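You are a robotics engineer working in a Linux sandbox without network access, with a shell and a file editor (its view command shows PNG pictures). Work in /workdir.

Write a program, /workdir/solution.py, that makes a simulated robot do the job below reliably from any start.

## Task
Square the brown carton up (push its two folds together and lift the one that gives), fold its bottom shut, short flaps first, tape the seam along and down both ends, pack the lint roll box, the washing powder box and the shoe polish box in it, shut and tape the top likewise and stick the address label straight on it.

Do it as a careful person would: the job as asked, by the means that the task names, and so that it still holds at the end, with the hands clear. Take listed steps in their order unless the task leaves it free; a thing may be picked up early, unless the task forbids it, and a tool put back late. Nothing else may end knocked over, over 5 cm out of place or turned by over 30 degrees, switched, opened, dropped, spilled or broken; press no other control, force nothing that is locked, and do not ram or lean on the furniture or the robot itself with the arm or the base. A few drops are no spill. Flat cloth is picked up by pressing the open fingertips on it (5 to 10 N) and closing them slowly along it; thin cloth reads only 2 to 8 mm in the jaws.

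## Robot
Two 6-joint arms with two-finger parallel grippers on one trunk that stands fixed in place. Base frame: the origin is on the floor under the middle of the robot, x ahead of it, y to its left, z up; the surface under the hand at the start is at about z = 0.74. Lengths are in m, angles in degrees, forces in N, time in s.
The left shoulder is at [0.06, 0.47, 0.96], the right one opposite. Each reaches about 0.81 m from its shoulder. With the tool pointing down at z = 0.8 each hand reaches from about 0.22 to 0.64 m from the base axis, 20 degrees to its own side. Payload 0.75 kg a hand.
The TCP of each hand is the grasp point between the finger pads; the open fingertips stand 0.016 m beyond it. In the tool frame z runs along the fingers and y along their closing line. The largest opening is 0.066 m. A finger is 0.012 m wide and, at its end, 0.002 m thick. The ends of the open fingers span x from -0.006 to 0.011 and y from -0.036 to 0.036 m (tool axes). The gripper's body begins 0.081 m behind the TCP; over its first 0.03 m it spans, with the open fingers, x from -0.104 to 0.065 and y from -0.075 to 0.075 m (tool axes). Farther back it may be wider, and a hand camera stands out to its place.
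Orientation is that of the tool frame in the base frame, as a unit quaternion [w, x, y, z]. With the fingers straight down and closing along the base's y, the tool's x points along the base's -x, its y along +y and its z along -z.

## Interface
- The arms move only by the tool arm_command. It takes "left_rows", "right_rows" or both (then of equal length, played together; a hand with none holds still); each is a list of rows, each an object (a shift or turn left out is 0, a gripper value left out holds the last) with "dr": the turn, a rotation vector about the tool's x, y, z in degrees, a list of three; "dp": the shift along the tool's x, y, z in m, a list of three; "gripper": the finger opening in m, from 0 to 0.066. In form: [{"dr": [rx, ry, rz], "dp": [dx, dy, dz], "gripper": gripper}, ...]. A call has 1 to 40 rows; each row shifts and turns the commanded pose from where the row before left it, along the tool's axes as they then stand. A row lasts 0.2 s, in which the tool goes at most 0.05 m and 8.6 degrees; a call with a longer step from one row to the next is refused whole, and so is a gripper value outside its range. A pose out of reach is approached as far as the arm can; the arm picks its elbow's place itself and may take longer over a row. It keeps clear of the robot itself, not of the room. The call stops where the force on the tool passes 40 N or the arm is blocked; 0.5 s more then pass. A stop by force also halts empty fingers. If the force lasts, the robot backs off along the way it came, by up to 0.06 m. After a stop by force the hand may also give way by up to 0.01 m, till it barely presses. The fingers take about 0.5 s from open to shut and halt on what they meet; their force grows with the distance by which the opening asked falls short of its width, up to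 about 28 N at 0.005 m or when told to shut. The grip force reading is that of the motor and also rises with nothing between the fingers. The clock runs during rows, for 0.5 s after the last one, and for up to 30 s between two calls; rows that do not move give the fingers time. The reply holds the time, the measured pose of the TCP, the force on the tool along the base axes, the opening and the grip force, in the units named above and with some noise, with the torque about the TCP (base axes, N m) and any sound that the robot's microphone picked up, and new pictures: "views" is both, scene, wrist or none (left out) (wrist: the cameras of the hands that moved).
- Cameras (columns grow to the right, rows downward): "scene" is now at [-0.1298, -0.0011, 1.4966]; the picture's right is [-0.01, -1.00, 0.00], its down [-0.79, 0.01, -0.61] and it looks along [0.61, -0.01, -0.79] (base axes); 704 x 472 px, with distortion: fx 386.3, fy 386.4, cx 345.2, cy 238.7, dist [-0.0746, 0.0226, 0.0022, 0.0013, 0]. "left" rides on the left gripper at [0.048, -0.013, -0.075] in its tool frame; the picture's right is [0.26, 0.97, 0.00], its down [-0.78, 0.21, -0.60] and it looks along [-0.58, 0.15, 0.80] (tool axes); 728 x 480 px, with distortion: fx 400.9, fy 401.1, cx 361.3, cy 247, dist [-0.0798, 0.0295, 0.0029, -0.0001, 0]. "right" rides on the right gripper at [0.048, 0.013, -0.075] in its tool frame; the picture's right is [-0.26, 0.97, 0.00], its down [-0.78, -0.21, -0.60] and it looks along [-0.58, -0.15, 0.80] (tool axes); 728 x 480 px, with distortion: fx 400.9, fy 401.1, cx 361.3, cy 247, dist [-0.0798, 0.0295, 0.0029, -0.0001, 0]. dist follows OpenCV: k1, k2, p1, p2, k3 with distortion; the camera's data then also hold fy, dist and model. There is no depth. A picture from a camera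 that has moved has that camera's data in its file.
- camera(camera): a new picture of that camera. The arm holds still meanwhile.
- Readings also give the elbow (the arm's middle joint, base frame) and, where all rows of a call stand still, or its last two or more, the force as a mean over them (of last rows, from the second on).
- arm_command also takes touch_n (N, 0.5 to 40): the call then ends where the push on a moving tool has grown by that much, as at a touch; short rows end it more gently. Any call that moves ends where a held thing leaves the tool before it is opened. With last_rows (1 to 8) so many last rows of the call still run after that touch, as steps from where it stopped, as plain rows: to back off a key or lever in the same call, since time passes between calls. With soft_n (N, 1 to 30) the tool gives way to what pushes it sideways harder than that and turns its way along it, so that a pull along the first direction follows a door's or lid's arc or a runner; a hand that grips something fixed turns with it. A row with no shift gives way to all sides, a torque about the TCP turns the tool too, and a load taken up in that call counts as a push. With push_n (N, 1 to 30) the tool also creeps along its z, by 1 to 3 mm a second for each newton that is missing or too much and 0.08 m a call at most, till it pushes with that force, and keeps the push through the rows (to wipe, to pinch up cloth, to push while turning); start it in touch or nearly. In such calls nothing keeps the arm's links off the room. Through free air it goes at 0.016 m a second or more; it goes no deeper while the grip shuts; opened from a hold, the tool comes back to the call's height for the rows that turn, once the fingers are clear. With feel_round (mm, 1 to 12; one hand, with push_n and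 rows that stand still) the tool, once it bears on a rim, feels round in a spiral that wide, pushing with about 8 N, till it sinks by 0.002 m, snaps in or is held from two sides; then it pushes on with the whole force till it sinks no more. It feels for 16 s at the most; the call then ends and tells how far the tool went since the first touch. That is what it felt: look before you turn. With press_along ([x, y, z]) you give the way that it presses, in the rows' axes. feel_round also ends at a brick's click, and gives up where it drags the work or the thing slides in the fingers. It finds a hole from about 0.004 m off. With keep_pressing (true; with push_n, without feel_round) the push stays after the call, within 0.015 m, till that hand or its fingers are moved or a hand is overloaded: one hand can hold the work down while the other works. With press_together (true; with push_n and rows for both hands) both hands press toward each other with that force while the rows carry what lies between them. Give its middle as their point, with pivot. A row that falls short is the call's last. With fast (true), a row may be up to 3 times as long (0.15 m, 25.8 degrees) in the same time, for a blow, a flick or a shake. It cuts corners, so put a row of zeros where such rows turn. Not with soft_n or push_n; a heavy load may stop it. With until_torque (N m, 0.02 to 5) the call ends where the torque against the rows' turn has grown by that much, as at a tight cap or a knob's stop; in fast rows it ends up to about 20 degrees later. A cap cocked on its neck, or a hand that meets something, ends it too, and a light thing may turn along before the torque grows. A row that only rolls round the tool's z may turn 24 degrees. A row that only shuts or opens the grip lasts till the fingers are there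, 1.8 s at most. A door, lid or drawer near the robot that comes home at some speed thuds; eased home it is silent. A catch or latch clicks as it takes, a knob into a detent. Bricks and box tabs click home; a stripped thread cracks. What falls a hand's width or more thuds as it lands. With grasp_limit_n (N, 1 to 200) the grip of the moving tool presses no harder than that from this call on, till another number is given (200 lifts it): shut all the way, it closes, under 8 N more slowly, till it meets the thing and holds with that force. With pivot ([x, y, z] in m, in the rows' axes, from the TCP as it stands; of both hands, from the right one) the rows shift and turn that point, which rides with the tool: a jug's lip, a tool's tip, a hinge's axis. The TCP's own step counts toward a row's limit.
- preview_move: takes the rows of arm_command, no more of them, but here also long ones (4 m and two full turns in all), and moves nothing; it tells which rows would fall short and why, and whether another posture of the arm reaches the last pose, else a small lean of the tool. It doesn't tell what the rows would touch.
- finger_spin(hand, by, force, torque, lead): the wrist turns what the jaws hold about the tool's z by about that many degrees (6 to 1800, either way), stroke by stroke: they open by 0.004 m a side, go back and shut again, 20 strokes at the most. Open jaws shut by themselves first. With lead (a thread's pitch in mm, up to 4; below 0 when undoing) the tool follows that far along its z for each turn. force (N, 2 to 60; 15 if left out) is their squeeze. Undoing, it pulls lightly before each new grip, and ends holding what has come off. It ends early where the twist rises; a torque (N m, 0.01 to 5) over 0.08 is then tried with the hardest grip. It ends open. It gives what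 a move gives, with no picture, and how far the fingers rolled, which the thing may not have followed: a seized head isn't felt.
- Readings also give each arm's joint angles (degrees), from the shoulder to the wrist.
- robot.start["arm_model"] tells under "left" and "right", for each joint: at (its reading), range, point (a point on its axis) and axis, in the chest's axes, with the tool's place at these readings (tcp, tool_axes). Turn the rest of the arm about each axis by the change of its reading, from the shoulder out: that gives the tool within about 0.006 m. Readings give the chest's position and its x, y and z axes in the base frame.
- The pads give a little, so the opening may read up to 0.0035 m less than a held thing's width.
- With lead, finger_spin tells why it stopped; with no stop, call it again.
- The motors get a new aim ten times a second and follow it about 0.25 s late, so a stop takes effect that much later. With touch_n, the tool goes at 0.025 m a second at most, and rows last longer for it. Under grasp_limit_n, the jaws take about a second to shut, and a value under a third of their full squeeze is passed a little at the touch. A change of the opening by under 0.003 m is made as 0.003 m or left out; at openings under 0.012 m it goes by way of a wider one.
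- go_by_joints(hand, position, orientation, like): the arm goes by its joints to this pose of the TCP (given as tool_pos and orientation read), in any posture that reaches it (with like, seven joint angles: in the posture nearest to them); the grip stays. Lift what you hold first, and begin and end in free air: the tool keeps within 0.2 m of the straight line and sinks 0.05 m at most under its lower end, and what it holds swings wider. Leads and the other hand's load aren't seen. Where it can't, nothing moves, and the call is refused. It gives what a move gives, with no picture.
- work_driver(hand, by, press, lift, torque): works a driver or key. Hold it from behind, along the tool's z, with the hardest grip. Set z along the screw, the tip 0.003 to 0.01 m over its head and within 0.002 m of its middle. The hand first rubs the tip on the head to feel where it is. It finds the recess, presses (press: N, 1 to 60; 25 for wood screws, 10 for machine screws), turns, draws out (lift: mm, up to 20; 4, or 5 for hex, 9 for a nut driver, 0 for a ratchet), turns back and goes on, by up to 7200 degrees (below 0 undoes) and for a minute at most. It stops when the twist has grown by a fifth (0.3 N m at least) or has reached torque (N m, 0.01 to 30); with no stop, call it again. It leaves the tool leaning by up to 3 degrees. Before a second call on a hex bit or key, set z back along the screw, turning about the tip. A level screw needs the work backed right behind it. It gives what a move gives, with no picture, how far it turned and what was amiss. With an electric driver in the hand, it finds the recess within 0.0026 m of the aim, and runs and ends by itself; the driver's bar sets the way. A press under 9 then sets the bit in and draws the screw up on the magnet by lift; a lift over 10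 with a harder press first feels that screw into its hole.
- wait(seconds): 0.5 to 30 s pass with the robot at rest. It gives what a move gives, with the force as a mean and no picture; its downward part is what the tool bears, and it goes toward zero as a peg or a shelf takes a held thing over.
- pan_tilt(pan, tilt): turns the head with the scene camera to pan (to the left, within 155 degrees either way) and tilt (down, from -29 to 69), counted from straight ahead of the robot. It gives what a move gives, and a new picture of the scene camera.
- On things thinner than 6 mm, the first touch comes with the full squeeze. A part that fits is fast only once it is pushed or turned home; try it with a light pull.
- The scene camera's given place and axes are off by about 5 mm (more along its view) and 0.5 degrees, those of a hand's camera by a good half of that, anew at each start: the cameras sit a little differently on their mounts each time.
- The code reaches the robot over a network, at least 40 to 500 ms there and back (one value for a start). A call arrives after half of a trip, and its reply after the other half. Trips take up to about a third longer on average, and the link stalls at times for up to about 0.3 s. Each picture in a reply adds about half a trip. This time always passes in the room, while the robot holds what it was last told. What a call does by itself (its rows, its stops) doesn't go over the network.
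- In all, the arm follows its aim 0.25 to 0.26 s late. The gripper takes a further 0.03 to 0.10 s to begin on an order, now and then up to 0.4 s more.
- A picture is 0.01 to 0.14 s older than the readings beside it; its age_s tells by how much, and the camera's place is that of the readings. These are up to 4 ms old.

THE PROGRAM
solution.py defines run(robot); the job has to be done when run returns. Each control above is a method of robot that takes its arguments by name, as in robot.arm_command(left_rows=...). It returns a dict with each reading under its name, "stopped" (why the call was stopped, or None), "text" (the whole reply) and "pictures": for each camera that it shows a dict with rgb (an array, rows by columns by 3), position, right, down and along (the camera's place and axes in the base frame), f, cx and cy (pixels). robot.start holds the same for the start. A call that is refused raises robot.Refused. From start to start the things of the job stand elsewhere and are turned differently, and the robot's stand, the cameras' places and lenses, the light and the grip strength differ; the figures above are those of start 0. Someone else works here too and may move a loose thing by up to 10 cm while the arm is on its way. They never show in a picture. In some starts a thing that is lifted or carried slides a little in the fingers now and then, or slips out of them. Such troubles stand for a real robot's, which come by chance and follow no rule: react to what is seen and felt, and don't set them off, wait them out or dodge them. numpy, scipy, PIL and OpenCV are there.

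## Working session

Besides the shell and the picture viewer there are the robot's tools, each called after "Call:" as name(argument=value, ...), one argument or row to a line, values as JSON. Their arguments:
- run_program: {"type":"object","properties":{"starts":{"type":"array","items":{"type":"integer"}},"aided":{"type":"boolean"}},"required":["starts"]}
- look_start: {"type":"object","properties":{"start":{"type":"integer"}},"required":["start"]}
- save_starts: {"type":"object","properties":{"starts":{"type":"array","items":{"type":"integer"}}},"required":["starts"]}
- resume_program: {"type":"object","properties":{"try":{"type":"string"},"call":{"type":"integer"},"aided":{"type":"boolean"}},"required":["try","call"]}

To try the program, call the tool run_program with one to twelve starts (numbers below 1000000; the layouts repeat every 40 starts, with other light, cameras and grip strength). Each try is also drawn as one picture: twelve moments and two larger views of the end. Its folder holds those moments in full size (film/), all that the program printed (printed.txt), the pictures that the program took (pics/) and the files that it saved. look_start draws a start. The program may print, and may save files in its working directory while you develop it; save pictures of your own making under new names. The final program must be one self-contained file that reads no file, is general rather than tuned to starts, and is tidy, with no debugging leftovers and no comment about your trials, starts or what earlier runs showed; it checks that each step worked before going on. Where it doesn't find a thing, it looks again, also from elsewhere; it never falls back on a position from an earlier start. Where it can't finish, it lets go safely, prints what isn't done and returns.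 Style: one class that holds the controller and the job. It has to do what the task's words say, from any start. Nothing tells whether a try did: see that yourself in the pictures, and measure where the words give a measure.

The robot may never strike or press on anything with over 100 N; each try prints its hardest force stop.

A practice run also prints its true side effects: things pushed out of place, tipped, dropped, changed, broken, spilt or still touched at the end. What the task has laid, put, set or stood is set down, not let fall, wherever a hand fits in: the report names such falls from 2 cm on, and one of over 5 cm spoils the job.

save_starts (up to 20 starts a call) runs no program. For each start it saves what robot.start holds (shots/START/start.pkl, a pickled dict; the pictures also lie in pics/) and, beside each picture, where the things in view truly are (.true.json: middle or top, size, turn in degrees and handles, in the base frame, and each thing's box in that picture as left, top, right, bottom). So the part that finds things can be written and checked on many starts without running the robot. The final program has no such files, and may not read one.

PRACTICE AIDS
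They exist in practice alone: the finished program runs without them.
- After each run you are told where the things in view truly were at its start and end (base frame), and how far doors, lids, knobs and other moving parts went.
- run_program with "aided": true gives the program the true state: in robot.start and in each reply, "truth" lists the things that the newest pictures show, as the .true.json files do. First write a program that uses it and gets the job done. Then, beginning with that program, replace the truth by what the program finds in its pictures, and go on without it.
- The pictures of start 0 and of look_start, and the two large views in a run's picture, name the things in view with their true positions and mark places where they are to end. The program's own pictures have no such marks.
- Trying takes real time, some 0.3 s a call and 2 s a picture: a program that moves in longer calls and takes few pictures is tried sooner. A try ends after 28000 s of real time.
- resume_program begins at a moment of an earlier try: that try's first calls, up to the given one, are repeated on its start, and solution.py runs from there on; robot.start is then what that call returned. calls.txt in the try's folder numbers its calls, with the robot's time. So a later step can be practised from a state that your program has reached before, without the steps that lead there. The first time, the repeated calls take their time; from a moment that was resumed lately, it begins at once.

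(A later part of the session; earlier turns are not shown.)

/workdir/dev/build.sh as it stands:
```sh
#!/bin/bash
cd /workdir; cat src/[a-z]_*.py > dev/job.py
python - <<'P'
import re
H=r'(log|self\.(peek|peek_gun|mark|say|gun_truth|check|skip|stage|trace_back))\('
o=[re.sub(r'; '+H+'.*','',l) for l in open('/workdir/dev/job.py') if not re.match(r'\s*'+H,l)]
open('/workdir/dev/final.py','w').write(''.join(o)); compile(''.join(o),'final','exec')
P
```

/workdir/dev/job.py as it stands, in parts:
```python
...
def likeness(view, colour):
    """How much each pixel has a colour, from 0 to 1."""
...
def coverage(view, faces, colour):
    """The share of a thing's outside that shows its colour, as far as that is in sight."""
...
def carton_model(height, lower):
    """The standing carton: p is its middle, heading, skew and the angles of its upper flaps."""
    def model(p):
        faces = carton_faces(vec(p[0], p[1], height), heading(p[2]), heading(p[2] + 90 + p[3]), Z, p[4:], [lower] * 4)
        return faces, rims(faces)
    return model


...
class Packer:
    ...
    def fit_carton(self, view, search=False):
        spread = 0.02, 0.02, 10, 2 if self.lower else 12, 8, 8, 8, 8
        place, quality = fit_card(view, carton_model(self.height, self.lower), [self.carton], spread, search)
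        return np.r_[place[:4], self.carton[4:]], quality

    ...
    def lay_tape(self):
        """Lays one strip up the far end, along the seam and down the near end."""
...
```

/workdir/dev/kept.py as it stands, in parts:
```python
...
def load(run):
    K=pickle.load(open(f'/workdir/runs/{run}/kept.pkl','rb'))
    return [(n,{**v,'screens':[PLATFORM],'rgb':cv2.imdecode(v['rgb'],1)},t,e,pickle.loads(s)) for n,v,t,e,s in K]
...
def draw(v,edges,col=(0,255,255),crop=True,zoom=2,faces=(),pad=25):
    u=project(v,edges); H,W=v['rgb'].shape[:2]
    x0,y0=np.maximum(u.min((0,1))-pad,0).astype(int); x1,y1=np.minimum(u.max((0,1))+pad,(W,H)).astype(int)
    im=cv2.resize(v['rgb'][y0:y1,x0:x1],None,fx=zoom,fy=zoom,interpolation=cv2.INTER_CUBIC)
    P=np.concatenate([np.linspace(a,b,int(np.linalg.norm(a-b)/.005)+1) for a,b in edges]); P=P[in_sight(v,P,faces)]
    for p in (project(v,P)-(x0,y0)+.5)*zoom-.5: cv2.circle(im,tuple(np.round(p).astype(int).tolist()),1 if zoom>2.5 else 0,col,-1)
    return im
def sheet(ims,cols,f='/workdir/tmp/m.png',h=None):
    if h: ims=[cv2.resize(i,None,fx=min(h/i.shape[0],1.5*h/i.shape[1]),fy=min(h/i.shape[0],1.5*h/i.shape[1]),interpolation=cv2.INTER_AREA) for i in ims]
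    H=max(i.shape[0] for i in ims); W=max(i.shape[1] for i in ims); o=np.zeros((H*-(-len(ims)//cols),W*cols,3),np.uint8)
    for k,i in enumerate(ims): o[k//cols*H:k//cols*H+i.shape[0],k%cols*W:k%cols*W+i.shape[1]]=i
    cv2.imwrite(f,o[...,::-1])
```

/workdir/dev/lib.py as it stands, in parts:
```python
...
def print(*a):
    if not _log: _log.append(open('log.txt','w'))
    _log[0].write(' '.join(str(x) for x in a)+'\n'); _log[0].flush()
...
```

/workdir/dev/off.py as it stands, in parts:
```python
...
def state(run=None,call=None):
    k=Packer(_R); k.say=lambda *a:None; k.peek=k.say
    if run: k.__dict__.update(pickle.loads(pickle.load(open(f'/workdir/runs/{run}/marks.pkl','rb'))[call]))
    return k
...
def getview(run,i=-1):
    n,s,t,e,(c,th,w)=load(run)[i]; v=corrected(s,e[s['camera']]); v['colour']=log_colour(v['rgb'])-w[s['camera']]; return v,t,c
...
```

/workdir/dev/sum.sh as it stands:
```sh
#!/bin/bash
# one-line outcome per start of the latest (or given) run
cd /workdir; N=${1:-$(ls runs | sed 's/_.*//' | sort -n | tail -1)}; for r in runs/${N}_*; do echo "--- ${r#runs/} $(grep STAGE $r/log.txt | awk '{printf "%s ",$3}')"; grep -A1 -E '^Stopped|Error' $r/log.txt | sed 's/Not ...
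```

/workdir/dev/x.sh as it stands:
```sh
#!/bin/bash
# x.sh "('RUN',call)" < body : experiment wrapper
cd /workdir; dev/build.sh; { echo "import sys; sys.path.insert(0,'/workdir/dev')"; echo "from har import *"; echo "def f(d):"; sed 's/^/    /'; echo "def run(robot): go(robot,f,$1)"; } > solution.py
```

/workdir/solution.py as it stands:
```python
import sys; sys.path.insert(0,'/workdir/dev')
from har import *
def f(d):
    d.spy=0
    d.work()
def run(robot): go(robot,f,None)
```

Call:
run_program(
  starts=[57,58,59,62,63,79],
  aided=true,
)

```text
start 57: the program ran to its end; ended at 1960 s after 961 calls; force stops 0; side effects: none; picture: runs/174_start57/film.png
truly, at the start (base frame, m): brown carton middle [0.272, -0.11, 0.742], turned -66.0 degrees; lint roll box middle [0.461, 0.088, 0.763], turned -150.0 degrees; brown carton inside top [0.232, -0.129, 0.818], turned -66.0 degrees; washing powder box middle [0.512, -0.175, 0.76], turned 176.0 degrees; shoe polish box middle [0.571, -0.063, 0.758], turned -2.0 degrees; address label middle [0.423, 0.256, 0.815], turned -93.0 degrees; brown carton back wall middle [0.334, -0.247, 0.751], turned to 178.0 degrees (shut 90.0, open 0.0); brown carton left top flap middle [0.335, -0.043, 0.748], turned to 0.0 degrees (shut 90.0, open 0.0); brown carton back top flap middle [0.415, -0.21, 0.751], turned to 0.0 degrees (shut 90.0, open 0.0); brown carton left wall middle [0.258, -0.078, 0.748], turned to 2.0 degrees (shut 90.0, open 0.0); brown carton front top flap middle [0.353, -0.074, 0.742], turned to 0.0 degrees (shut 90.0, open 0.0); brown carton back bottom flap middle [0.253, -0.284, 0.751], turned to 0.0 degrees (shut 90.0, open 0.0); brown carton left bottom flap middle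 [0.18, -0.113, 0.748], turned to 0.0 degrees (shut 90.0, open 0.0); label feeder middle [0.449, 0.255, 0.777], turned -93.0 degrees; red tape gun middle [0.397, -0.414, 0.769], turned 10.0 degrees
truly, at the end (base frame, m): brown carton middle [0.452, -0.09, 0.792], turned -46.0 degrees; address label middle [0.417, -0.126, 0.845], turned -135.0 degrees; twin castor middle [0.455, 0.482, 0.784], turned -90.0 degrees; twin castor middle [0.455, 0.559, 0.784], turned -90.0 degrees; red tape gun middle [0.377, -0.407, 0.769], turned 13.0 degrees; twin castor middle [0.535, 0.482, 0.784], turned -90.0 degrees; twin castor middle [0.535, 0.558, 0.784], turned -90.0 degrees; castor block middle [0.495, 0.53, 0.753], turned -90.0 degrees; label feeder middle [0.449, 0.255, 0.777], turned -93.0 degrees; brown carton back top flap middle [0.371, -0.172, 0.843], turned to 90.2 degrees (shut 90.0, open 0.0); brown carton back wall middle [0.343, -0.199, 0.792], turned to 91.4 degrees (shut 90.0, open 0.0)
truly, parts that move: brown carton back wall turns from 90 (shut) to 0 (open) degrees: 178 at the start, 45 to 178 on the way, 91.4 at the end; brown carton left top flap turns from 90 (shut) to 0 (open) degrees: 0 at the start, -12.5 to 92.6 on the way, 89.9 at the end; brown carton back top flap turns from 90 (shut) to 0 (open) degrees: 0 at the start, -1.2 to 90.3 on the way, 90.2 at the end; brown carton left wall turns from 90 (shut) to 0 (open) degrees: 2 at the start, 2 to 135 on the way, 88.6 at the end; brown carton front top flap turns from 90 (shut) to 0 (open) degrees: 0 at the start, -82.3 to 90.3 on the way, 90.2 at the end; brown carton back bottom flap turns from 90 (shut) to 0 (open) degrees: 0 at the start, -8.3 to 90.3 on the way, 90.2 at the end; brown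 carton left bottom flap turns from 90 (shut) to 0 (open) degrees: 0 at the start, -11.6 to 107.6 on the way, 89.8 at the end; brown carton front bottom flap turns from 90 (shut) to 0 (open) degrees: 0 at the start, -0.7 to 90.9 on the way, 90.1 at the end

start 58: the program ran to its end; ended at 1981 s after 879 calls; force stops 0; side effects: none; picture: runs/174_start58/film.png
truly, at the start (base frame, m): brown carton middle [0.304, 0.003, 0.742], turned -87.0 degrees; lint roll box middle [0.568, 0.041, 0.763], turned 115.0 degrees; brown carton inside top [0.259, 0.001, 0.818], turned -87.0 degrees; washing powder box middle [0.579, -0.101, 0.76], turned -80.0 degrees; shoe polish box middle [0.575, -0.28, 0.758], turned -164.0 degrees; address label middle [0.441, 0.205, 0.815], turned -56.0 degrees; brown carton left wall middle [0.302, 0.038, 0.748], turned to 2.0 degrees (shut 90.0, open 0.0); brown carton left top flap middle [0.387, 0.042, 0.748], turned to 0.0 degrees (shut 90.0, open 0.0); brown carton front top flap middle [0.393, 0.008, 0.742], turned to 0.0 degrees (shut 90.0, open 0.0); label feeder middle [0.463, 0.22, 0.777], turned -56.0 degrees; brown carton back wall middle [0.311, -0.146, 0.751], turned to 178.0 degrees (shut 90.0, open 0.0); brown carton left bottom flap middle [0.217, 0.034, 0.748], turned to 0.0 degrees (shut 90.0, open 0.0); brown carton back top flap middle [0.4, -0.142, 0.751], turned to 0.0 degrees (shut 90.0, open 0.0); brown carton front bottom flap middle [0.215, -0.001, 0.742], turned to 0.0 degrees (shut 90.0, open 0.0); brown carton back bottom flap middle [0.222, -0.151, 0.751], turned to 0.0 degrees (shut 90.0, open 0.0); red tape gun middle [0.433, -0.427, 0.769], turned 4.0 degrees
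truly, at the end (base frame, m): address label middle [0.415, -0.13, 0.845], turned -136.0 degrees; twin castor middle [0.505, 0.483, 0.784], turned -90.0 degrees; twin castor middle [0.505, 0.559, 0.784], turned -90.0 degrees; red tape gun middle [0.418, -0.429, 0.769], turned -1.0 degrees; twin castor middle [0.585, 0.483, 0.784], turned -90.0 degrees; twin castor middle [0.585, 0.559, 0.784], turned -90.0 degrees; castor block middle [0.545, 0.53, 0.753], turned -90.0 degrees; brown carton back top flap middle [0.37, -0.175, 0.843], turned to 90.2 degrees (shut 90.0, open 0.0); brown carton back wall middle [0.342, -0.201, 0.792], turned to 90.4 degrees (shut 90.0, open 0.0)
truly, parts that move: brown carton left wall turns from 90 (shut) to 0 (open) degrees: 2 at the start, 2 to 135 on the way, 89.6 at the end; brown carton left top flap turns from 90 (shut) to 0 (open) degrees: 0 at the start, -15.2 to 92.4 on the way, 89.9 at the end; brown carton front top flap turns from 90 (shut) to 0 (open) degrees: 0 at the start, -79.8 to 90.3 on the way, 90.2 at the end; brown carton back wall turns from 90 (shut) to 0 (open) degrees: 178 at the start, 45 to 178 on the way, 90.4 at the end; brown carton left bottom flap turns from 90 (shut) to 0 (open) degrees: 0 at the start, -13.9 to 110.8 on the way, 89.8 at the end; brown carton back top flap turns from 90 (shut) to 0 (open) degrees: 0 at the start, -1.5 to 90.3 on the way, 90.2 at the end; brown carton front bottom flap turns from 90 (shut) to 0 (open) degrees: 0 at the start, -2.5 to 90.9 on the way, 90.1 at the end; brown carton back bottom flap turns from 90 (shut) to 0 (open) degrees: 0 at the start, -23.2 to 90.3 on the way, 90.1 at the end

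start 59: the program ran to its end; ended at 1948 s after 997 calls; force stops 0; side effects: none; picture: runs/174_start59/film.png
truly, at the start (base frame, m): brown carton middle [0.341, -0.028, 0.742], turned -93.0 degrees; lint roll box middle [0.546, 0.043, 0.763], turned -137.0 degrees; brown carton inside top [0.296, -0.026, 0.818], turned -93.0 degrees; washing powder box middle [0.602, -0.115, 0.76], turned -83.0 degrees; shoe polish box middle [0.529, -0.245, 0.758], turned -49.0 degrees; address label middle [0.423, 0.242, 0.815], turned -83.0 degrees; label feeder middle [0.448, 0.245, 0.777], turned -83.0 degrees; brown carton left wall middle [0.343, 0.007, 0.748], turned to 2.0 degrees (shut 90.0, open 0.0); brown carton left bottom flap middle [0.258, 0.011, 0.748], turned to 0.0 degrees (shut 90.0, open 0.0); brown carton left top flap middle [0.428, 0.002, 0.748], turned to 0.0 degrees (shut 90.0, open 0.0); brown carton back bottom flap middle [0.244, -0.173, 0.751], turned to 0.0 degrees (shut 90.0, open 0.0); brown carton front bottom flap middle [0.252, -0.024, 0.742], turned to 0.0 degrees (shut 90.0, open 0.0); brown carton back wall middle [0.333, -0.178, 0.751], turned to 178.0 degrees (shut 90.0, open 0.0); brown carton front top flap middle [0.43, -0.033, 0.742], turned to 0.0 degrees (shut 90.0, open 0.0); brown carton back top flap middle [0.422, -0.183, 0.751], turned to 0.0 degrees (shut 90.0, open 0.0); red tape gun middle [0.395, -0.397, 0.769], turned 0.0 degrees
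truly, at the end (base frame, m): brown carton middle [0.442, -0.091, 0.792], turned -48.0 degrees; address label middle [0.407, -0.129, 0.845], turned -136.0 degrees; twin castor middle [0.505, 0.482, 0.784], turned -90.0 degrees; twin castor middle [0.505, 0.558, 0.784], turned -90.0 degrees; red tape gun middle [0.39, -0.401, 0.769], turned -2.0 degrees; twin castor middle [0.585, 0.482, 0.784], turned -90.0 degrees; twin castor middle [0.585, 0.558, 0.784], turned -90.0 degrees; castor block middle [0.545, 0.53, 0.753], turned -90.0 degrees; brown carton back top flap middle [0.359, -0.171, 0.843], turned to 90.2 degrees (shut 90.0, open 0.0); label feeder middle [0.448, 0.245, 0.777], turned -83.0 degrees; brown carton back wall middle [0.331, -0.196, 0.792], turned to 91.0 degrees (shut 90.0, open 0.0)
truly, parts that move: brown carton left wall turns from 90 (shut) to 0 (open) degrees: 2 at the start, 2 to 135 on the way, 89 at the end; brown carton left bottom flap turns from 90 (shut) to 0 (open) degrees: 0 at the start, -13 to 104.1 on the way, 89.8 at the end; brown carton left top flap turns from 90 (shut) to 0 (open) degrees: 0 at the start, -13.3 to 102.2 on the way, 90 at the end; brown carton back bottom flap turns from 90 (shut) to 0 (open) degrees: 0 at the start, -7.3 to 90.4 on the way, 90.2 at the end; brown carton front bottom flap turns from 90 (shut) to 0 (open) degrees: 0 at the start, -0.9 to 91 on the way, 90 at the end; brown carton back wall turns from 90 (shut) to 0 (open) degrees: 178 at the start, 45 to 178 on the way, 91 at the end; brown carton front top flap turns from 90 (shut) to 0 (open) degrees: 0 at the start, -90.1 to 90.4 on the way, 90.3 at the end; brown carton back top flap turns from 90 (shut) to 0 (open) degrees: 0 at the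 start, -1.5 to 90.7 on the way, 90.2 at the end

start 62: the program ran to its end; ended at 1733 s after 884 calls; force stops 0; side effects: none; picture: runs/174_start62/film.png
truly, at the start (base frame, m): brown carton middle [0.357, -0.048, 0.742], turned -81.0 degrees; lint roll box middle [0.545, -0.019, 0.763], turned -171.0 degrees; brown carton inside top [0.313, -0.055, 0.818], turned -81.0 degrees; washing powder box middle [0.604, -0.139, 0.76], turned -171.0 degrees; shoe polish box middle [0.589, -0.269, 0.758], turned -98.0 degrees; address label middle [0.454, 0.181, 0.815], turned -116.0 degrees; brown carton back wall middle [0.38, -0.196, 0.751], turned to 178.0 degrees (shut 90.0, open 0.0); brown carton back bottom flap middle [0.292, -0.21, 0.751], turned to 0.0 degrees (shut 90.0, open 0.0); brown carton back top flap middle [0.468, -0.182, 0.751], turned to 0.0 degrees (shut 90.0, open 0.0); red tape gun middle [0.417, -0.403, 0.769], turned -1.0 degrees; brown carton front bottom flap middle [0.269, -0.062, 0.742], turned to 0.0 degrees (shut 90.0, open 0.0); brown carton left bottom flap middle [0.267, -0.026, 0.748], turned to 0.0 degrees (shut 90.0, open 0.0); brown carton front top flap middle [0.444, -0.034, 0.742], turned to 0.0 degrees (shut 90.0, open 0.0); brown carton left wall middle [0.351, -0.013, 0.748], turned to 2.0 degrees (shut 90.0, open 0.0); brown carton left top flap middle [0.435, 0.0, 0.748], turned to 0.0 degrees (shut 90.0, open 0.0); label feeder middle [0.477, 0.17, 0.777], turned -116.0 degrees
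truly, at the end (base frame, m): brown carton middle [0.439, -0.089, 0.792], turned -45.0 degrees; address label middle [0.4, -0.126, 0.845], turned -133.0 degrees; red tape gun middle [0.406, -0.404, 0.769], turned -4.0 degrees; twin castor middle [0.555, 0.509, 0.784], turned -90.0 degrees; twin castor middle [0.555, 0.433, 0.784], turned -90.0 degrees; twin castor middle [0.635, 0.509, 0.784], turned -90.0 degrees; castor block middle [0.595, 0.48, 0.753], turned -90.0 degrees; twin castor middle [0.635, 0.433, 0.784], turned -90.0 degrees; brown carton back top flap middle [0.359, -0.172, 0.843], turned to 90.2 degrees (shut 90.0, open 0.0); brown carton back wall middle [0.332, -0.198, 0.792], turned to 90.8 degrees (shut 90.0, open 0.0)
truly, parts that move: brown carton back wall turns from 90 (shut) to 0 (open) degrees: 178 at the start, 45 to 178 on the way, 90.8 at the end; brown carton back bottom flap turns from 90 (shut) to 0 (open) degrees: 0 at the start, -23.9 to 90.3 on the way, 90 at the end; brown carton back top flap turns from 90 (shut) to 0 (open) degrees: 0 at the start, -2 to 90.7 on the way, 90.2 at the end; brown carton front bottom flap turns from 90 (shut) to 0 (open) degrees: 0 at the start, 0 to 90.9 on the way, 90.1 at the end; brown carton left bottom flap turns from 90 (shut) to 0 (open) degrees: 0 at the start, -13.4 to 100.6 on the way, 89.8 at the end; brown carton front top flap turns from 90 (shut) to 0 (open) degrees: 0 at the start, -91.4 to 90.3 on the way, 90.3 at the end; brown carton left wall turns from 90 (shut) to 0 (open) degrees: 2 at the start, 2 to 135 on the way, 89.2 at the end; brown carton left top flap turns from 90 (shut) to 0 (open) degrees: 0 at the start, -15.2 to 100 on the way, 90 at the end

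start 63: the program ran to its end; ended at 1599 s after 855 calls; force stops 0; side effects: none; picture: runs/174_start63/film.png
truly, at the start (base frame, m): brown carton middle [0.374, 0.104, 0.742], turned -103.0 degrees; lint roll box middle [0.547, 0.178, 0.765], turned 13.0 degrees; brown carton inside top [0.33, 0.114, 0.818], turned -103.0 degrees; washing powder box middle [0.578, 0.074, 0.76], turned 89.0 degrees; shoe polish box middle [0.544, -0.055, 0.758], turned 130.0 degrees; address label middle [0.476, 0.323, 0.815], turned -66.0 degrees; brown carton back wall middle [0.34, -0.042, 0.751], turned to 178.0 degrees (shut 90.0, open 0.0); brown carton back top flap middle [0.426, -0.062, 0.751], turned to 0.0 degrees (shut 90.0, open 0.0); brown carton back bottom flap middle [0.253, -0.022, 0.751], turned to 0.0 degrees (shut 90.0, open 0.0); label feeder middle [0.5, 0.334, 0.777], turned -66.0 degrees; brown carton front top flap middle [0.46, 0.084, 0.742], turned to -0.0 degrees (shut 90.0, open 0.0); brown carton left wall middle [0.382, 0.138, 0.748], turned to 2.0 degrees (shut 90.0, open 0.0); brown carton front bottom flap middle [0.287, 0.124, 0.742], turned to 0.0 degrees (shut 90.0, open 0.0); brown carton left top flap middle [0.464, 0.119, 0.748], turned to 0.0 degrees (shut 90.0, open 0.0); brown carton left bottom flap middle [0.299, 0.157, 0.748], turned to 0.0 degrees (shut 90.0, open 0.0); red tape gun middle [0.419, -0.287, 0.769], turned 7.0 degrees
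truly, at the end (base frame, m): address label middle [0.395, -0.058, 0.845], turned -130.0 degrees; twin castor middle [0.505, 0.582, 0.784], turned -90.0 degrees; twin castor middle [0.505, 0.658, 0.784], turned -90.0 degrees; twin castor middle [0.585, 0.582, 0.784], turned -90.0 degrees; label feeder middle [0.5, 0.334, 0.777], turned -66.0 degrees; red tape gun middle [0.402, -0.285, 0.769], turned 6.0 degrees; twin castor middle [0.585, 0.658, 0.784], turned -90.0 degrees; castor block middle [0.545, 0.63, 0.753], turned -90.0 degrees
truly, parts that move: brown carton back wall turns from 90 (shut) to 0 (open) degrees: 178 at the start, 45 to 178 on the way, 91.7 at the end; brown carton back top flap turns from 90 (shut) to 0 (open) degrees: 0 at the start, -1.5 to 90.3 on the way, 90.2 at the end; brown carton back bottom flap turns from 90 (shut) to 0 (open) degrees: 0 at the start, -8.4 to 90.3 on the way, 90.1 at the end; brown carton front top flap turns from 90 (shut) to 0 (open) degrees: -0 at the start, -82.1 to 90.3 on the way, 90.2 at the end; brown carton left wall turns from 90 (shut) to 0 (open) degrees: 2 at the start, 2 to 135 on the way, 88.3 at the end; brown carton front bottom flap turns from 90 (shut) to 0 (open) degrees: 0 at the start, -1.9 to 90.5 on the way, 90 at the end; brown carton left top flap turns from 90 (shut) to 0 (open) degrees: 0 at the start, -15 to 95.7 on the way, 89.9 at the end; brown carton left bottom flap turns from 90 (shut) to 0 (open) degrees: 0 at the start, -13.4 to 95.9 on the way, 89.7 at the end

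start 79: the program ran to its end; ended at 1181 s after 582 calls; force stops 1, the hardest at 42 N; side effects: none; picture: runs/174_start79/film.png
truly, at the start (base frame, m): brown carton middle [0.296, -0.041, 0.742], turned -91.0 degrees; lint roll box middle [0.515, -0.108, 0.763], turned -94.0 degrees; brown carton inside top [0.251, -0.04, 0.818], turned -91.0 degrees; washing powder box middle [0.58, -0.287, 0.76], turned 177.0 degrees; shoe polish box middle [0.485, -0.291, 0.758], turned -5.0 degrees; address label middle [0.442, 0.122, 0.815], turned -60.0 degrees; brown carton back top flap middle [0.381, -0.194, 0.751], turned to 0.0 degrees (shut 90.0, open 0.0); red tape gun middle [0.474, -0.493, 0.769], turned -11.0 degrees; label feeder middle [0.465, 0.134, 0.777], turned -60.0 degrees; brown carton left top flap middle [0.381, -0.008, 0.748], turned to 0.0 degrees (shut 90.0, open 0.0); brown carton left wall middle [0.296, -0.006, 0.748], turned to 2.0 degrees (shut 90.0, open 0.0); brown carton back wall middle [0.292, -0.191, 0.751], turned to 178.0 degrees (shut 90.0, open 0.0); brown carton front top flap middle [0.384, -0.044, 0.742], turned to 0.0 degrees (shut 90.0, open 0.0); brown carton left bottom flap middle [0.212, -0.004, 0.748], turned to 0.0 degrees (shut 90.0, open 0.0); brown carton back bottom flap middle [0.203, -0.189, 0.751], turned to 0.0 degrees (shut 90.0, open 0.0); twin castor middle [0.455, 0.383, 0.784], turned -90.0 degrees
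truly, at the end (base frame, m): brown carton middle [0.384, 0.017, 0.792], turned -75.0 degrees; lint roll box middle [0.298, 0.083, 0.771], turned -74.0 degrees; washing powder box middle [0.58, -0.287, 0.76], turned 177.0 degrees; shoe polish box middle [0.615, -0.198, 0.758], turned -98.0 degrees; address label middle [0.442, 0.122, 0.815], turned -60.0 degrees; twin castor middle [0.455, 0.459, 0.784], turned -90.0 degrees; twin castor middle [0.455, 0.383, 0.784], turned -90.0 degrees; red tape gun middle [0.466, -0.493, 0.769], turned -13.0 degrees; twin castor middle [0.535, 0.459, 0.784], turned -90.0 degrees; twin castor middle [0.535, 0.383, 0.784], turned -90.0 degrees; castor block middle [0.495, 0.43, 0.753], turned -90.0 degrees
truly, parts that move: brown carton back top flap turns from 90 (shut) to 0 (open) degrees: 0 at the start, -1.8 to 4.1 on the way, -0.3 at the end; brown carton left top flap turns from 90 (shut) to 0 (open) degrees: 0 at the start, -13.4 to 0 on the way, -0.8 at the end; brown carton left wall turns from 90 (shut) to 0 (open) degrees: 2 at the start, 2 to 135 on the way, 89.7 at the end; brown carton back wall turns from 90 (shut) to 0 (open) degrees: 178 at the start, 45 to 178 on the way, 90.3 at the end; brown carton front top flap turns from 90 (shut) to 0 (open) degrees: 0 at the start, -83 to 4.3 on the way, -40.9 at the end; brown carton left bottom flap turns from 90 (shut) to 0 (open) degrees: 0 at the start, -12.7 to 99.6 on the way, 89.8 at the end; brown carton back bottom flap turns from 90 (shut) to 0 (open) degrees: 0 at the start, -20.5 to 90.3 on the way, 90.2 at the end; brown carton front bottom flap turns from 90 (shut) to 0 (open) degrees: 0 at the start, -1.6 to 90.8 on the way, 90.2 at the end
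```

```bash
cd /workdir && dev/sum.sh; grep -H "stopped in" runs/174*/log.txt | cut -c1-260
```

```text
--- 174_start57 86 189 203 299 364 521 745 840 904 958 
tape [1. 1. 1. 1.]
tape [1. 1. 1. 1.]
--- 174_start58 86 170 184 279 348 419 661 757 821 878 
tape [1. 1. 1. 1.]
tape [1. 1. 1. 1.]
--- 174_start59 86 147 160 246 383 461 722 811 943 996 
tape [0.85 0.85 0.   1.  ]
tape [1. 1. 1. 1.]
tape [0.5  0.55 0.   1.  ]
tape [1. 1. 1. 1.]
--- 174_start62 86 144 157 250 314 412 677 764 831 883 
tape [1. 1. 1. 1.]
#337 stopped in row 23 (left hand): the arm was blocked (hand on something outside); the commanded pose is now the measu
tape [1. 1. 1. 1.]
--- 174_start63 86 169 184 273 342 416 640 730 799 855 
tape [1. 1. 1. 1.]
tape [1. 1. 1. 1.]
--- 174_start79 86 201 215 305 371 447 
Stopped: the carton doesn't stay in its place. 
get_ready < close_ranks < pack_box < advance < pack < fill < work
tape [1. 1. 1. 1.]
== mark 581 FAILED t=1181
runs/174_start62/log.txt:#337 l [0.554 0.026 0.793] e[60 80 -4] F[-3  2  0] w0.000 q[  39   51   67   19   27 -110] stopped in row 23 (left hand): the arm was blocked (hand on something outside); the commanded pose is now the measured one
runs/174_start79/log.txt:#133 l [0.296 0.039 0.75 ] e[ 28 -64  -2] F[ 2 -5  3] w0.000 q[62 41 87 -1 48  1] r [ 0.298 -0.271  0.754] e[ 58 -63  -6] F[0 0 2] w0.000 q[ 40  17 133   1  25  -2] stopped in row 3 (right hand): the force on the tool passed its limit 
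```

```bash
cd /workdir && sed -n '/STAGE6/,$p' runs/174_start79/log.txt | sed -E 's/ (KB|fB|lB|rB|lw)=-?[0-9]+//g; s/ t90//' | cut -c1-170 | tail -32; grep -E "^gun|T gun|^lead|least|^tape|mark" runs/174_start59/log.txt | sed -n '/STAGE4/,/STAGE5/p' | cut -c1-150
```

```text
#508 T box:[0.307, 0.042, 0.771] y-74 t0 carton:[0.379, 0.02, 0.792] y-75 fT=-41
stayed [  0.304   0.    106.075  -1.562   0.      0.      0.    -46.   ] 0.16597847775039296
#518 T carton:[0.379, 0.02, 0.792] y-75 fT=-41
carton [  0.307  -0.004 106.925  -2.103   0.      0.      0.    -46.   ] 0.12363248759657207
#530 T carton:[0.384, 0.017, 0.792] y-75 fT=-41
carton [  0.308  -0.003 105.904  -1.407   0.      0.      0.    -46.   ] 0.14617625117709152
#531 T carton:[0.384, 0.017, 0.792] y-75 fT=-41
carton [  0.305   0.001 105.575  -0.642   0.      0.      0.    -46.   ] 0.20595252915385076
#532 T carton:[0.384, 0.017, 0.792] y-75 fT=-41
packed lint roll box 178 [0.06 0.1 ]
#533 T box:[0.298, 0.083, 0.771] y-74 t0 carton:[0.384, 0.017, 0.792] y-75 fT=-41
stayed [  0.308  -0.003 106.403  -1.708   0.      0.      0.    -46.   ] 0.11492323060383162
#541 T carton:[0.384, 0.017, 0.792] y-75 fT=-41
carton [  0.308  -0.005 107.469  -2.087   0.      0.      0.    -46.   ] 0.11705988854936485
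#548 T carton:[0.384, 0.017, 0.792] y-75 fT=-41
carton [  0.308  -0.002 105.876  -1.481   0.      0.      0.    -46.   ] 0.15099741664557645
#549 T carton:[0.384, 0.017, 0.792] y-75 fT=-41
carton [  0.306   0.001 105.698  -1.156   0.      0.      0.    -46.   ] 0.20801580959302485
#550 T carton:[0.384, 0.017, 0.792] y-75 fT=-41
stayed [  0.308  -0.004 106.634  -2.019   0.      0.      0.    -46.   ] 0.11672292825269762
#558 T carton:[0.384, 0.017, 0.792] y-75 fT=-41
carton [  0.308  -0.003 105.754  -1.562   0.      0.      0.    -46.   ] 0.1417925638459343
#565 T carton:[0.384, 0.017, 0.792] y-75 fT=-41
carton [  0.308  -0.002 105.739  -1.294   0.      0.      0.    -46.   ] 0.21205198646060064
#566 T carton:[0.384, 0.017, 0.792] y-75 fT=-41
stayed [  0.307  -0.003 106.831  -2.032   0.      0.      0.    -46.   ] 0.11640862922256429
#574 T carton:[0.384, 0.017, 0.792] y-75 fT=-41
carton [  0.307  -0.002 105.969  -1.767   0.      0.      0.    -46.   ] 0.21297359677945532
#581 T carton:[0.384, 0.017, 0.792] y-75 fT=-41
Stopped: the carton doesn't stay in its place. Not done: pack the boxes, fold the top, tape the top, stick the label on
get_ready < close_ranks < pack_box < advance < pack < fill < work
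== mark 581 FAILED t=1181
== mark 246 STAGE4 t=476
least swing 28
== mark 262 raised t=501
gun [36.179 -2.531 -1.349 -0.013 -0.007] 0.4432135315787417
#268 T gun sw 36.1 play -0.2 grip [-0.014  0.002 -0.009] roller s,t,z [-0.162  0.022  0.031] lean 15 C [ 0.386 -0.147] -43.0 90 w0.0216 N27 F7.0,-8.3 
== mark 268 ready t=511
lead -0.0033596303075265014 -0.00017040290638289934
lead 0.006329603245753564 0.0002912911614195435
lead 0.02166886698943145 0.006858154052286458
lead -0.0001401119818119018 -0.004300209850990805
== mark 274 half t=526
== mark 281 edge t=546
lead -0.00539576054489989 0.0011175777278403798
lead -9.64879054967679e-05 -0.003120680449675811
lead 0.0012846743200983072 -0.0032607765643291875
lead 0.010705417829574126 -0.011949528351789723
tape [0.85 0.85 0.   1.  ]
least swing 28
== mark 333 raised t=656
gun [34.71  -1.941  0.247 -0.011 -0.005] 0.4735750714687374
#339 T gun sw 34.4 play -0.2 grip [-0.012  0.001 -0.007] roller s,t,z [-0.162  0.013  0.034] lean 15 C [ 0.384 -0.148] -43.0 90 w0.0216 N27 F5.2,-7.1 
== mark 339 ready t=666
lead -0.005667064239919707 -0.0012233391793203263
lead 0.0052715223105168005 -0.0002613420691543744
lead 0.020183947709915252 0.005554654213082266
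lead -0.0005540629921547844 -0.0031691879933917755
== mark 346 half t=682
== mark 353 edge t=703
lead -0.005916649825902595 0.0019748380336530313
lead -0.0009233939162493583 -0.002249492878905579
lead -0.00217828641318863 -0.002168110241967336
lead 0.006876969627166591 -0.010355093476375588
tape [1. 1. 1. 1.]
== mark 383 STAGE5 t=774
```

```bash
cd /workdir/dev; cat > f1.py <<'E'
from off import *
ims=[]
k=state('174_start79',581); K=load('174_start79')
for n in (574,581):
    i=[x[0] for x in K].index(n); v,t,c=getview('174_start79',i)
    f,e=carton_model(k.height,k.lower)(k.carton); ims.append(draw(v,e,zoom=3,faces=f,pad=40))
    print(n,fit([v],carton_model(k.height,k.lower),k.carton,(0.02, 0.02, 10, 2, 8, 8, 8, 8),'card'),coverage(v,f,'card'))
    if n==574:
        v2={**v,'rgb':np.repeat((likeness(v,'card')*255).astype(np.uint8)[...,None],3,2)}; ims.append(draw(v2,e,zoom=3,faces=f,pad=40))
K=load('174_start59')
for m in (383,943):
  k=state('174_start59',m); f,e=carton_model(k.height,k.lower)(k.carton)
  I=[i for i,x in enumerate(K) if x[1]['camera']=='right' and m-100<x[0]<=m and K[i-1][1]['camera']=='scene' and K[i-2][0]==K[i-1][0]-1]
  print([K[i][0] for i in I])
  for i in I:
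    if len(ims)<6: v,t,c=getview('174_start59',i-1); ims.append(draw(v,e[:1]*0+np.array([e.min((0,1)),e.max((0,1))]),zoom=2,faces=f,pad=70))
sheet(ims,3,h=380)
E
python f1.py
```

```text
574 (array([  0.3082,  -0.0047, 107.0201,  -2.2281,   3.892 ,   2.8478,   4.5453, -37.9388]), np.float64(0.23042797393766745)) 1.0
581 (array([  0.3075,  -0.0026, 105.9085,  -1.7666,   5.2669,   1.3068,   4.118 , -43.7176]), np.float64(0.23403202875188103)) 1.0
[312, 383]
[875, 943]
```

View /workdir/tmp/m.png

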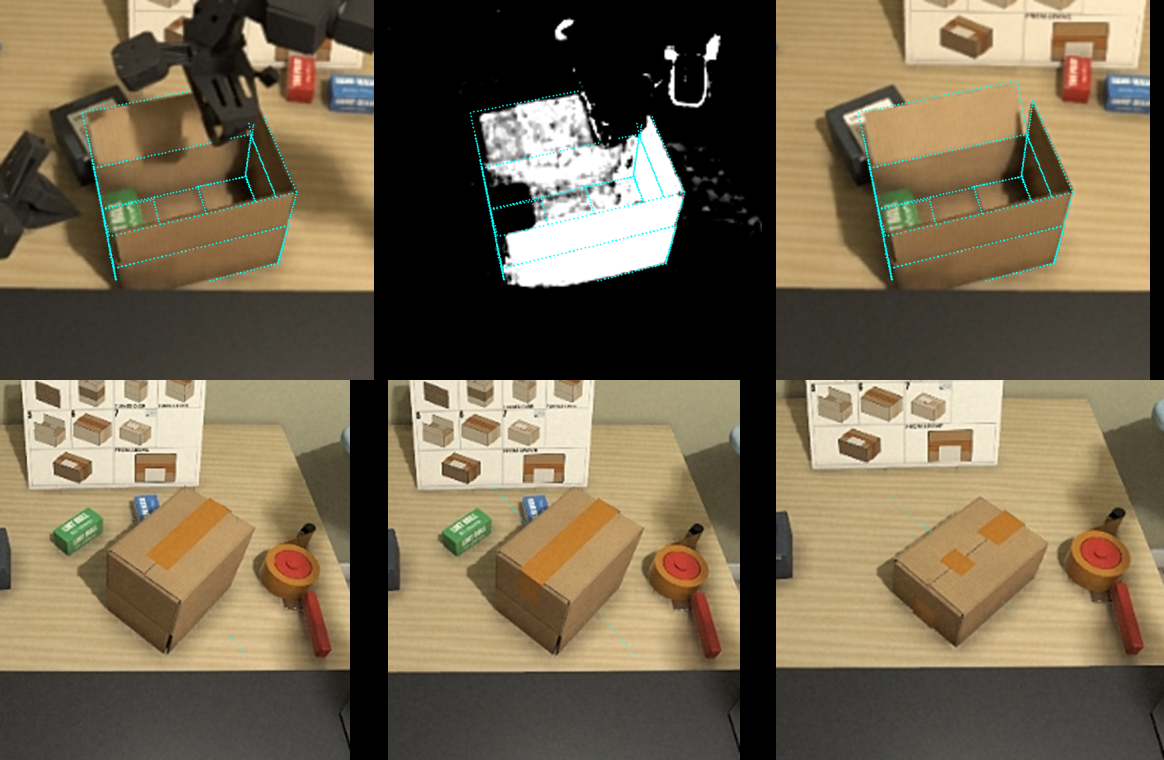

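```bash
cd /workdir/dev; cat > f1.py <<'E'
from off import *
ims=[]
k=state('174_start79',581); K=load('174_start79')
for n in (574,581):
    i=[x[0] for x in K].index(n); v,t,c=getview('174_start79',i)
    m=carton_model(k.height,k.lower)
    p,q=fit([v],m,c,(0.02, 0.02, 10, 2, 8, 8, 8, 8),'card')
    print(n,p,q,coverage(v,m(p)[0],'card'),k.fit_carton(v))
    import glob
    v['rgb']=cv2.imread(glob.glob(f'/workdir/runs/174_start79/pics/{n}_scene.png')[0])[...,::-1].copy() if 0 else v['rgb']
K=load('174_start59'); i=[x[0] for x in K].index(875)
v=getview('174_start59',i-1)[0]; ims.append(cv2.resize(v['rgb'][120:270,350:520],None,fx=4,fy=4,interpolation=cv2.INTER_CUBIC)); ims.append(getview('174_start59',i)[0]['rgb'])
sheet(ims,2,h=420)
E
python f1.py; cd ..; ls runs/174_start79/pics | grep png | tail -4; grep -E "^gun|T gun|^lead|least|^tape|mark|T " runs/174_start59/log.txt | sed -n '/STAGE8/,/STAGE9/p' | cut -c1-170 | head -24; grep -h "T gun" runs/174_start{57,58,62,63,79}/log.txt | cut -c1-170
```

```text
574 [  0.3076  -0.0036 106.5906  -1.9879   4.1913   1.9731   4.3878 -37.7898] 0.22912948349892265 0.49947980244954426 (array([  0.3082,  -0.0047, 107.0201,  -2.2281,   0.    ,   0.    ,   0.    , -46.    ]), np.float64(0.11521398696883373))
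581 [  0.307   -0.0032 106.7497  -2.1591   4.315    1.5646   4.561  -42.7867] 0.22724974095862965 0.5278101603190104 (array([  0.3075,  -0.0026, 105.9085,  -1.7666,   0.    ,   0.    ,   0.    , -46.    ]), np.float64(0.14780967223636016))
602_scene.png
603_scene.png
611_scene.png
618_scene.png
== mark 811 STAGE8 t=1534
least swing 28
== mark 826 raised t=1560
#829 T KB=90 KT=90 carton:[0.445, -0.093, 0.792] y-48 t90 fB=90 fT=90 lB=90 lT=90 lw=89 rB=90 rT=98
gun [35.435 -3.007 -0.703 -0.014 -0.008] 0.4343330520456404
#832 T gun sw 35.9 play -0.3 grip [-0.011  0.002 -0.009] roller s,t,z [-0.164  0.02   0.035] lean 15 C [ 0.389 -0.144] -48.0 90 w0.0216 N27 F4.5,-6.2 e [ 0 -1  0]
== mark 832 ready t=1570
lead -0.0035019023945806276 -0.0013906062258336183
lead 0.005844079419287265 -0.002248869564763556
lead 0.02232763185617664 0.0012117581914846964
lead -0.0008392586714857947 -0.008441896609204497
== mark 839 half t=1585
== mark 846 edge t=1606
lead -0.0057278899546815915 -0.0004499549143199555
lead -0.004089439209411743 -0.0006816018032659021
lead 0.006674896097769545 -0.009135205207596225
#866 T KB=90 KT=90 carton:[0.445, -0.093, 0.792] y-48 t90 fB=90 fT=90 gun:[0.387, -0.403, 0.769] y-2 t0 lB=90 lT=90 lw=89 rB=90 rT=98
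#870 T KB=90 KT=90 carton:[0.445, -0.093, 0.792] y-48 t90 fB=90 fT=90 lB=90 lT=90 lw=89 rB=90 rT=98
tape [0.5  0.55 0.   1.  ]
#879 T KB=90 KT=90 carton:[0.445, -0.093, 0.792] y-48 t90 fB=90 fT=90 lB=90 lT=90 lw=89 rB=90 rT=98
least swing 28
== mark 894 raised t=1711
#897 T KB=90 KT=90 carton:[0.444, -0.093, 0.792] y-47 t90 fB=90 fT=90 lB=90 lT=90 lw=89 rB=90 rT=98
gun [35.401 -2.071 -1.32  -0.014 -0.007] 0.4417786805557122
#319 T gun sw 32.3 play -1.2 grip [-0.005 -0.002 -0.004] roller s,t,z [-0.16   0.004  0.04 ] lean 14 C [ 0.394 -0.145] -45.0 90 w0.0217 N23 F5.4,-7.5 e [ 0 -1 -1]
#860 T gun sw 32.3 play -1.1 grip [-0.004 -0.002 -0.003] roller s,t,z [-0.161  0.005  0.042] lean 14 C [ 0.399 -0.145] -46.0 90 w0.0217 N23 F4.1,-6.0 e [ 0 -2 -2]
#302 T gun sw 30.8 play -0.3 grip [-0.011 -0.    -0.004] roller s,t,z [-0.161 -0.003  0.038] lean 14 C [ 0.387 -0.143] -42.0 90 w0.0218 N32 F6.1,-8.8 e [-2  2 -2]
#779 T gun sw 32.1 play 0.2 grip [-0.01  -0.001 -0.005] roller s,t,z [-0.156  0.005  0.036] lean 15 C [ 0.398 -0.147] -46.0 90 w0.0218 N32 F4.9,-6.5 e [ 0 -1  0]
#271 T gun sw 34.6 play -0.1 grip [-0.009  0.003 -0.012] roller s,t,z [-0.16   0.014  0.037] lean 15 C [ 0.385 -0.149] -44.0 90 w0.0218 N32 F5.8,-9.2 e [ 1 -1 -1]
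#787 T gun sw 34.4 play -0.1 grip [-0.009  0.003 -0.012] roller s,t,z [-0.159  0.014  0.037] lean 15 C [ 0.387 -0.144] -45.0 90 w0.0218 N32 F5.7,-6.0 e [ 0 -1 -1]
#298 T gun sw 30.1 play -0.6 grip [-0.009  0.009 -0.   ] roller s,t,z [-0.156 -0.028  0.047] lean 14 C [ 0.382 -0.08 ] -39.0 90 w0.0216 N32 F6.8,-6.7 e [ 1 -1 -3]
#753 T gun sw 30.9 play -0.8 grip [-0.008  0.009 -0.002] roller s,t,z [-0.157 -0.026  0.048] lean 14 C [ 0.385 -0.075] -41.0 90 w0.0216 N33 F4.6,-5.8 e [-1 -2 -3]
#326 T gun sw 33.5 play 0.3 grip [-0.007 -0.    -0.006] roller s,t,z [-0.158  0.012  0.04 ] lean 15 C [ 0.382 -0.147] -46.0 90 w0.0216 N28 F3.8,-7.5 e [ 1 -2 -1]
```

View /workdir/tmp/m.png

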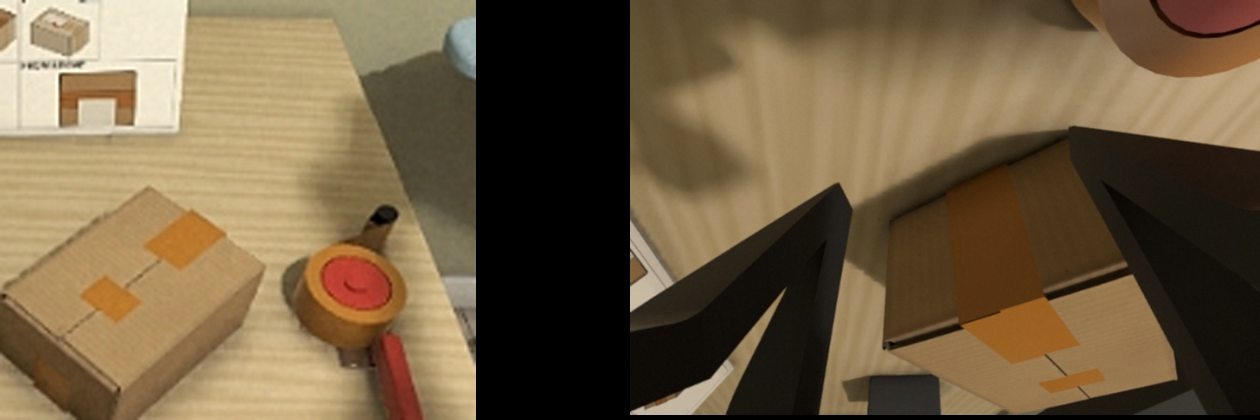

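```bash
cd /workdir; sed -n '/mark 268/,/^tape/p;/mark 832/,/^tape/p' runs/174_start59/log.txt | grep -E "heard|mark" | cut -c1-230; echo; sed -n '/mark 339/,/^tape/p' runs/174_start59/log.txt | grep -E "heard|mark" | cut -c1-230
```

```text
== mark 268 ready t=511
#270 r [ 0.563 -0.289  1.056] e[-1  3 -1] F[-3 -3 -7] w0.024 q[  4  24  66  44  79 -40] heard: rip
#271 r [ 0.564 -0.286  1.096] e[ 1 -3  2] F[-3 -2 -7] w0.024 q[  5  25  56  42  86 -33] heard: rip
#273 r [ 0.537 -0.261  1.114] e[-1  0  4] F[7 0 2] w0.022 q[ 10  18  62  37  81 -31] heard: rip
#274 r [ 0.499 -0.226  1.111] e[-1  1  7] F[8 1 4] w0.022 q[ 15  11  72  36  75 -29] heard: rip
== mark 274 half t=526
#281 r [ 0.313 -0.05   1.131] e[-2  0  0] F[ 0 -4  3] w0.022 q[ 73   7  75 -35  73  19] heard: rip, rip, rip, rip, rip
== mark 281 edge t=546
#290 r [0.214 0.039 1.059] e[1 1 8] F[ 0 11 -2] w0.023 q[ 89  25  65 -45  81  35] heard: snap
== mark 832 ready t=1570
#835 r [ 0.555 -0.3    0.981] e[0 3 0] F[-1 -4 -5] w0.024 q[  3  23  82  46  67 -47] heard: rip
#836 r [ 0.557 -0.298  1.02 ] e[ 1 -1  5] F[ 4 -2 -8] w0.023 q[  4  22  76  43  72 -41] heard: rip
#838 r [ 0.53  -0.27   1.036] e[1 1 8] F[8 0 2] w0.022 q[  9  15  81  38  68 -37] heard: rip
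#839 r [ 0.494 -0.234  1.036] e[1 3 9] F[7 2 2] w0.022 q[ 15  10  89  37  62 -34] heard: rip
== mark 839 half t=1585
#846 r [ 0.322 -0.045  1.057] e[-1  3  2] F[-1 -5  3] w0.022 q[ 72  11  84 -38  66  31] heard: snap, rip
== mark 846 edge t=1606
#852 r [0.209 0.083 0.914] e[-5  2 -2] F[-2  3 -2] w0.023 q[ 95  67  33 -71 102  25] heard: snap

== mark 339 ready t=666
#342 r [ 0.562 -0.291  1.053] e[-2  4  0] F[-3 -4 -8] w0.023 q[  5  24  65  41  80 -38] heard: rip
#343 r [ 0.563 -0.29   1.093] e[ 1 -2  2] F[-2 -2 -8] w0.023 q[  5  26  55  40  87 -31] heard: rip
#344 r [ 0.557 -0.278  1.112] e[  7 -13  -1] F[-10  -1  -9] w0.022 q[  6  26  51  40  89 -28] heard: rip
#345 r [ 0.534 -0.263  1.112] e[-1  1  4] F[10  2  5] w0.022 q[ 10  18  62  35  82 -29] heard: rip
#346 r [ 0.497 -0.229  1.111] e[-2  3  5] F[4 0 3] w0.022 q[ 16  11  72  33  76 -27] heard: rip
== mark 346 half t=682
#353 r [ 0.311 -0.054  1.13 ] e[-3  1 -1] F[ 0 -6  1] w0.022 q[ 73   8  74 -36  76  21] heard: rip, rip, rip, rip, rip
== mark 353 edge t=703
#354 r [0.238 0.014 1.098] e[-1  0  2] F[ 1 -9 -3] w0.022 q[ 89  26  60 -54  91  26] heard: rip, rip
#359 r [0.178 0.065 1.011] e[1 0 5] F[-5 18 -5] w0.023 q[ 99  52  46 -74 103  22] heard: rip
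#360 r [0.179 0.064 0.983] e[ 0  1 -1] F[-4  0 -2] w0.023 q[ 99  52  50 -73 102  27] heard: rip
#362 r [ 0.548 -0.301  1.158] e[ 0 -1  3] F[-7 -1 -9] w0.022 q[  8  13  60  29  79 -34] heard: snap
```

```bash
cd /workdir && dev/x.sh "('174_start59',268)" <<'E'
d.spy=1
d.lay_tape()
E
```

```text
(no output)
```

Call:
resume_program(
  try="174_start59",
  call=268,
  aided=true,
)

```text
start 59: the program ran to its end; ended at 576 s after 38 calls; force stops 0; side effects: post gun is still touched; picture: runs/175_start59/film.png
truly, at the start (base frame, m): brown carton middle [0.341, -0.028, 0.742], turned -93.0 degrees; lint roll box middle [0.546, 0.043, 0.763], turned -137.0 degrees; brown carton inside top [0.296, -0.026, 0.818], turned -93.0 degrees; washing powder box middle [0.602, -0.115, 0.76], turned -83.0 degrees; shoe polish box middle [0.529, -0.245, 0.758], turned -49.0 degrees; address label middle [0.423, 0.242, 0.815], turned -83.0 degrees; label feeder middle [0.448, 0.245, 0.777], turned -83.0 degrees; brown carton left wall middle [0.343, 0.007, 0.748], turned to 2.0 degrees (shut 90.0, open 0.0); brown carton left bottom flap middle [0.258, 0.011, 0.748], turned to 0.0 degrees (shut 90.0, open 0.0); brown carton left top flap middle [0.428, 0.002, 0.748], turned to 0.0 degrees (shut 90.0, open 0.0); brown carton back bottom flap middle [0.244, -0.173, 0.751], turned to 0.0 degrees (shut 90.0, open 0.0); brown carton front bottom flap middle [0.252, -0.024, 0.742], turned to 0.0 degrees (shut 90.0, open 0.0); brown carton back wall middle [0.333, -0.178, 0.751], turned to 178.0 degrees (shut 90.0, open 0.0); brown carton front top flap middle [0.43, -0.033, 0.742], turned to 0.0 degrees (shut 90.0, open 0.0); brown carton back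 top flap middle [0.422, -0.183, 0.751], turned to 0.0 degrees (shut 90.0, open 0.0); red tape gun middle [0.395, -0.397, 0.769], turned 0.0 degrees
truly, at the end (base frame, m): brown carton middle [0.334, -0.203, 0.866], turned -43.0 degrees; lint roll box middle [0.546, 0.043, 0.763], turned -137.0 degrees; brown carton inside top [0.386, -0.147, 0.911], turned -43.0 degrees; washing powder box middle [0.602, -0.115, 0.76], turned -83.0 degrees; address label middle [0.423, 0.242, 0.815], turned -83.0 degrees; red tape gun middle [0.545, -0.311, 1.085], turned 120.0 degrees; brown carton back bottom flap middle [0.414, -0.12, 0.917], turned to 90.3 degrees (shut 90.0, open 0.0); brown carton left bottom flap middle [0.333, -0.097, 0.913], turned to 90.0 degrees (shut 90.0, open 0.0); brown carton back wall middle [0.44, -0.092, 0.866], turned to 90.9 degrees (shut 90.0, open 0.0); brown carton front bottom flap middle [0.36, -0.175, 0.917], turned to 90.3 degrees (shut 90.0, open 0.0); brown carton left wall middle [0.305, -0.071, 0.866], turned to 89.1 degrees (shut 90.0, open 0.0); brown carton right bottom flap middle [0.441, -0.197, 0.909], turned to 96.7 degrees (shut 90.0, open 0.0); brown carton right wall middle [0.469, -0.223, 0.866], turned to 89.1 degrees (shut 90.0, open 0.0); brown carton left top flap middle [0.305, -0.071, 0.782], turned to 0.0 degrees (shut 90.0, open 0.0); brown carton front top flap middle [0.334, -0.202, 0.778], turned to 0.8 degrees (shut 90.0, open 0.0); label feeder middle [0.448, 0.245, 0.777], turned -83.0 degrees
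truly, parts that move: brown carton left wall turns from 90 (shut) to 0 (open) degrees: 2 at the start, 2 to 135 on the way, 89.1 at the end; brown carton left bottom flap turns from 90 (shut) to 0 (open) degrees: 0 at the start, -13 to 104.1 on the way, 90 at the end; brown carton left top flap turns from 90 (shut) to 0 (open) degrees: 0 at the start, 0 to 0 on the way, 0 at the end; brown carton back bottom flap turns from 90 (shut) to 0 (open) degrees: 0 at the start, -7.3 to 90.4 on the way, 90.3 at the end; brown carton front bottom flap turns from 90 (shut) to 0 (open) degrees: 0 at the start, -0.9 to 91 on the way, 90.3 at the end; brown carton back wall turns from 90 (shut) to 0 (open) degrees: 178 at the start, 45 to 178 on the way, 90.9 at the end; brown carton front top flap turns from 90 (shut) to 0 (open) degrees: 0 at the start, -0.2 to 4 on the way, 0.8 at the end; brown carton back top flap turns from 90 (shut) to 0 (open) degrees: 0 at the start, -0.8 to 2.9 on the way, 1.7 at the end
```

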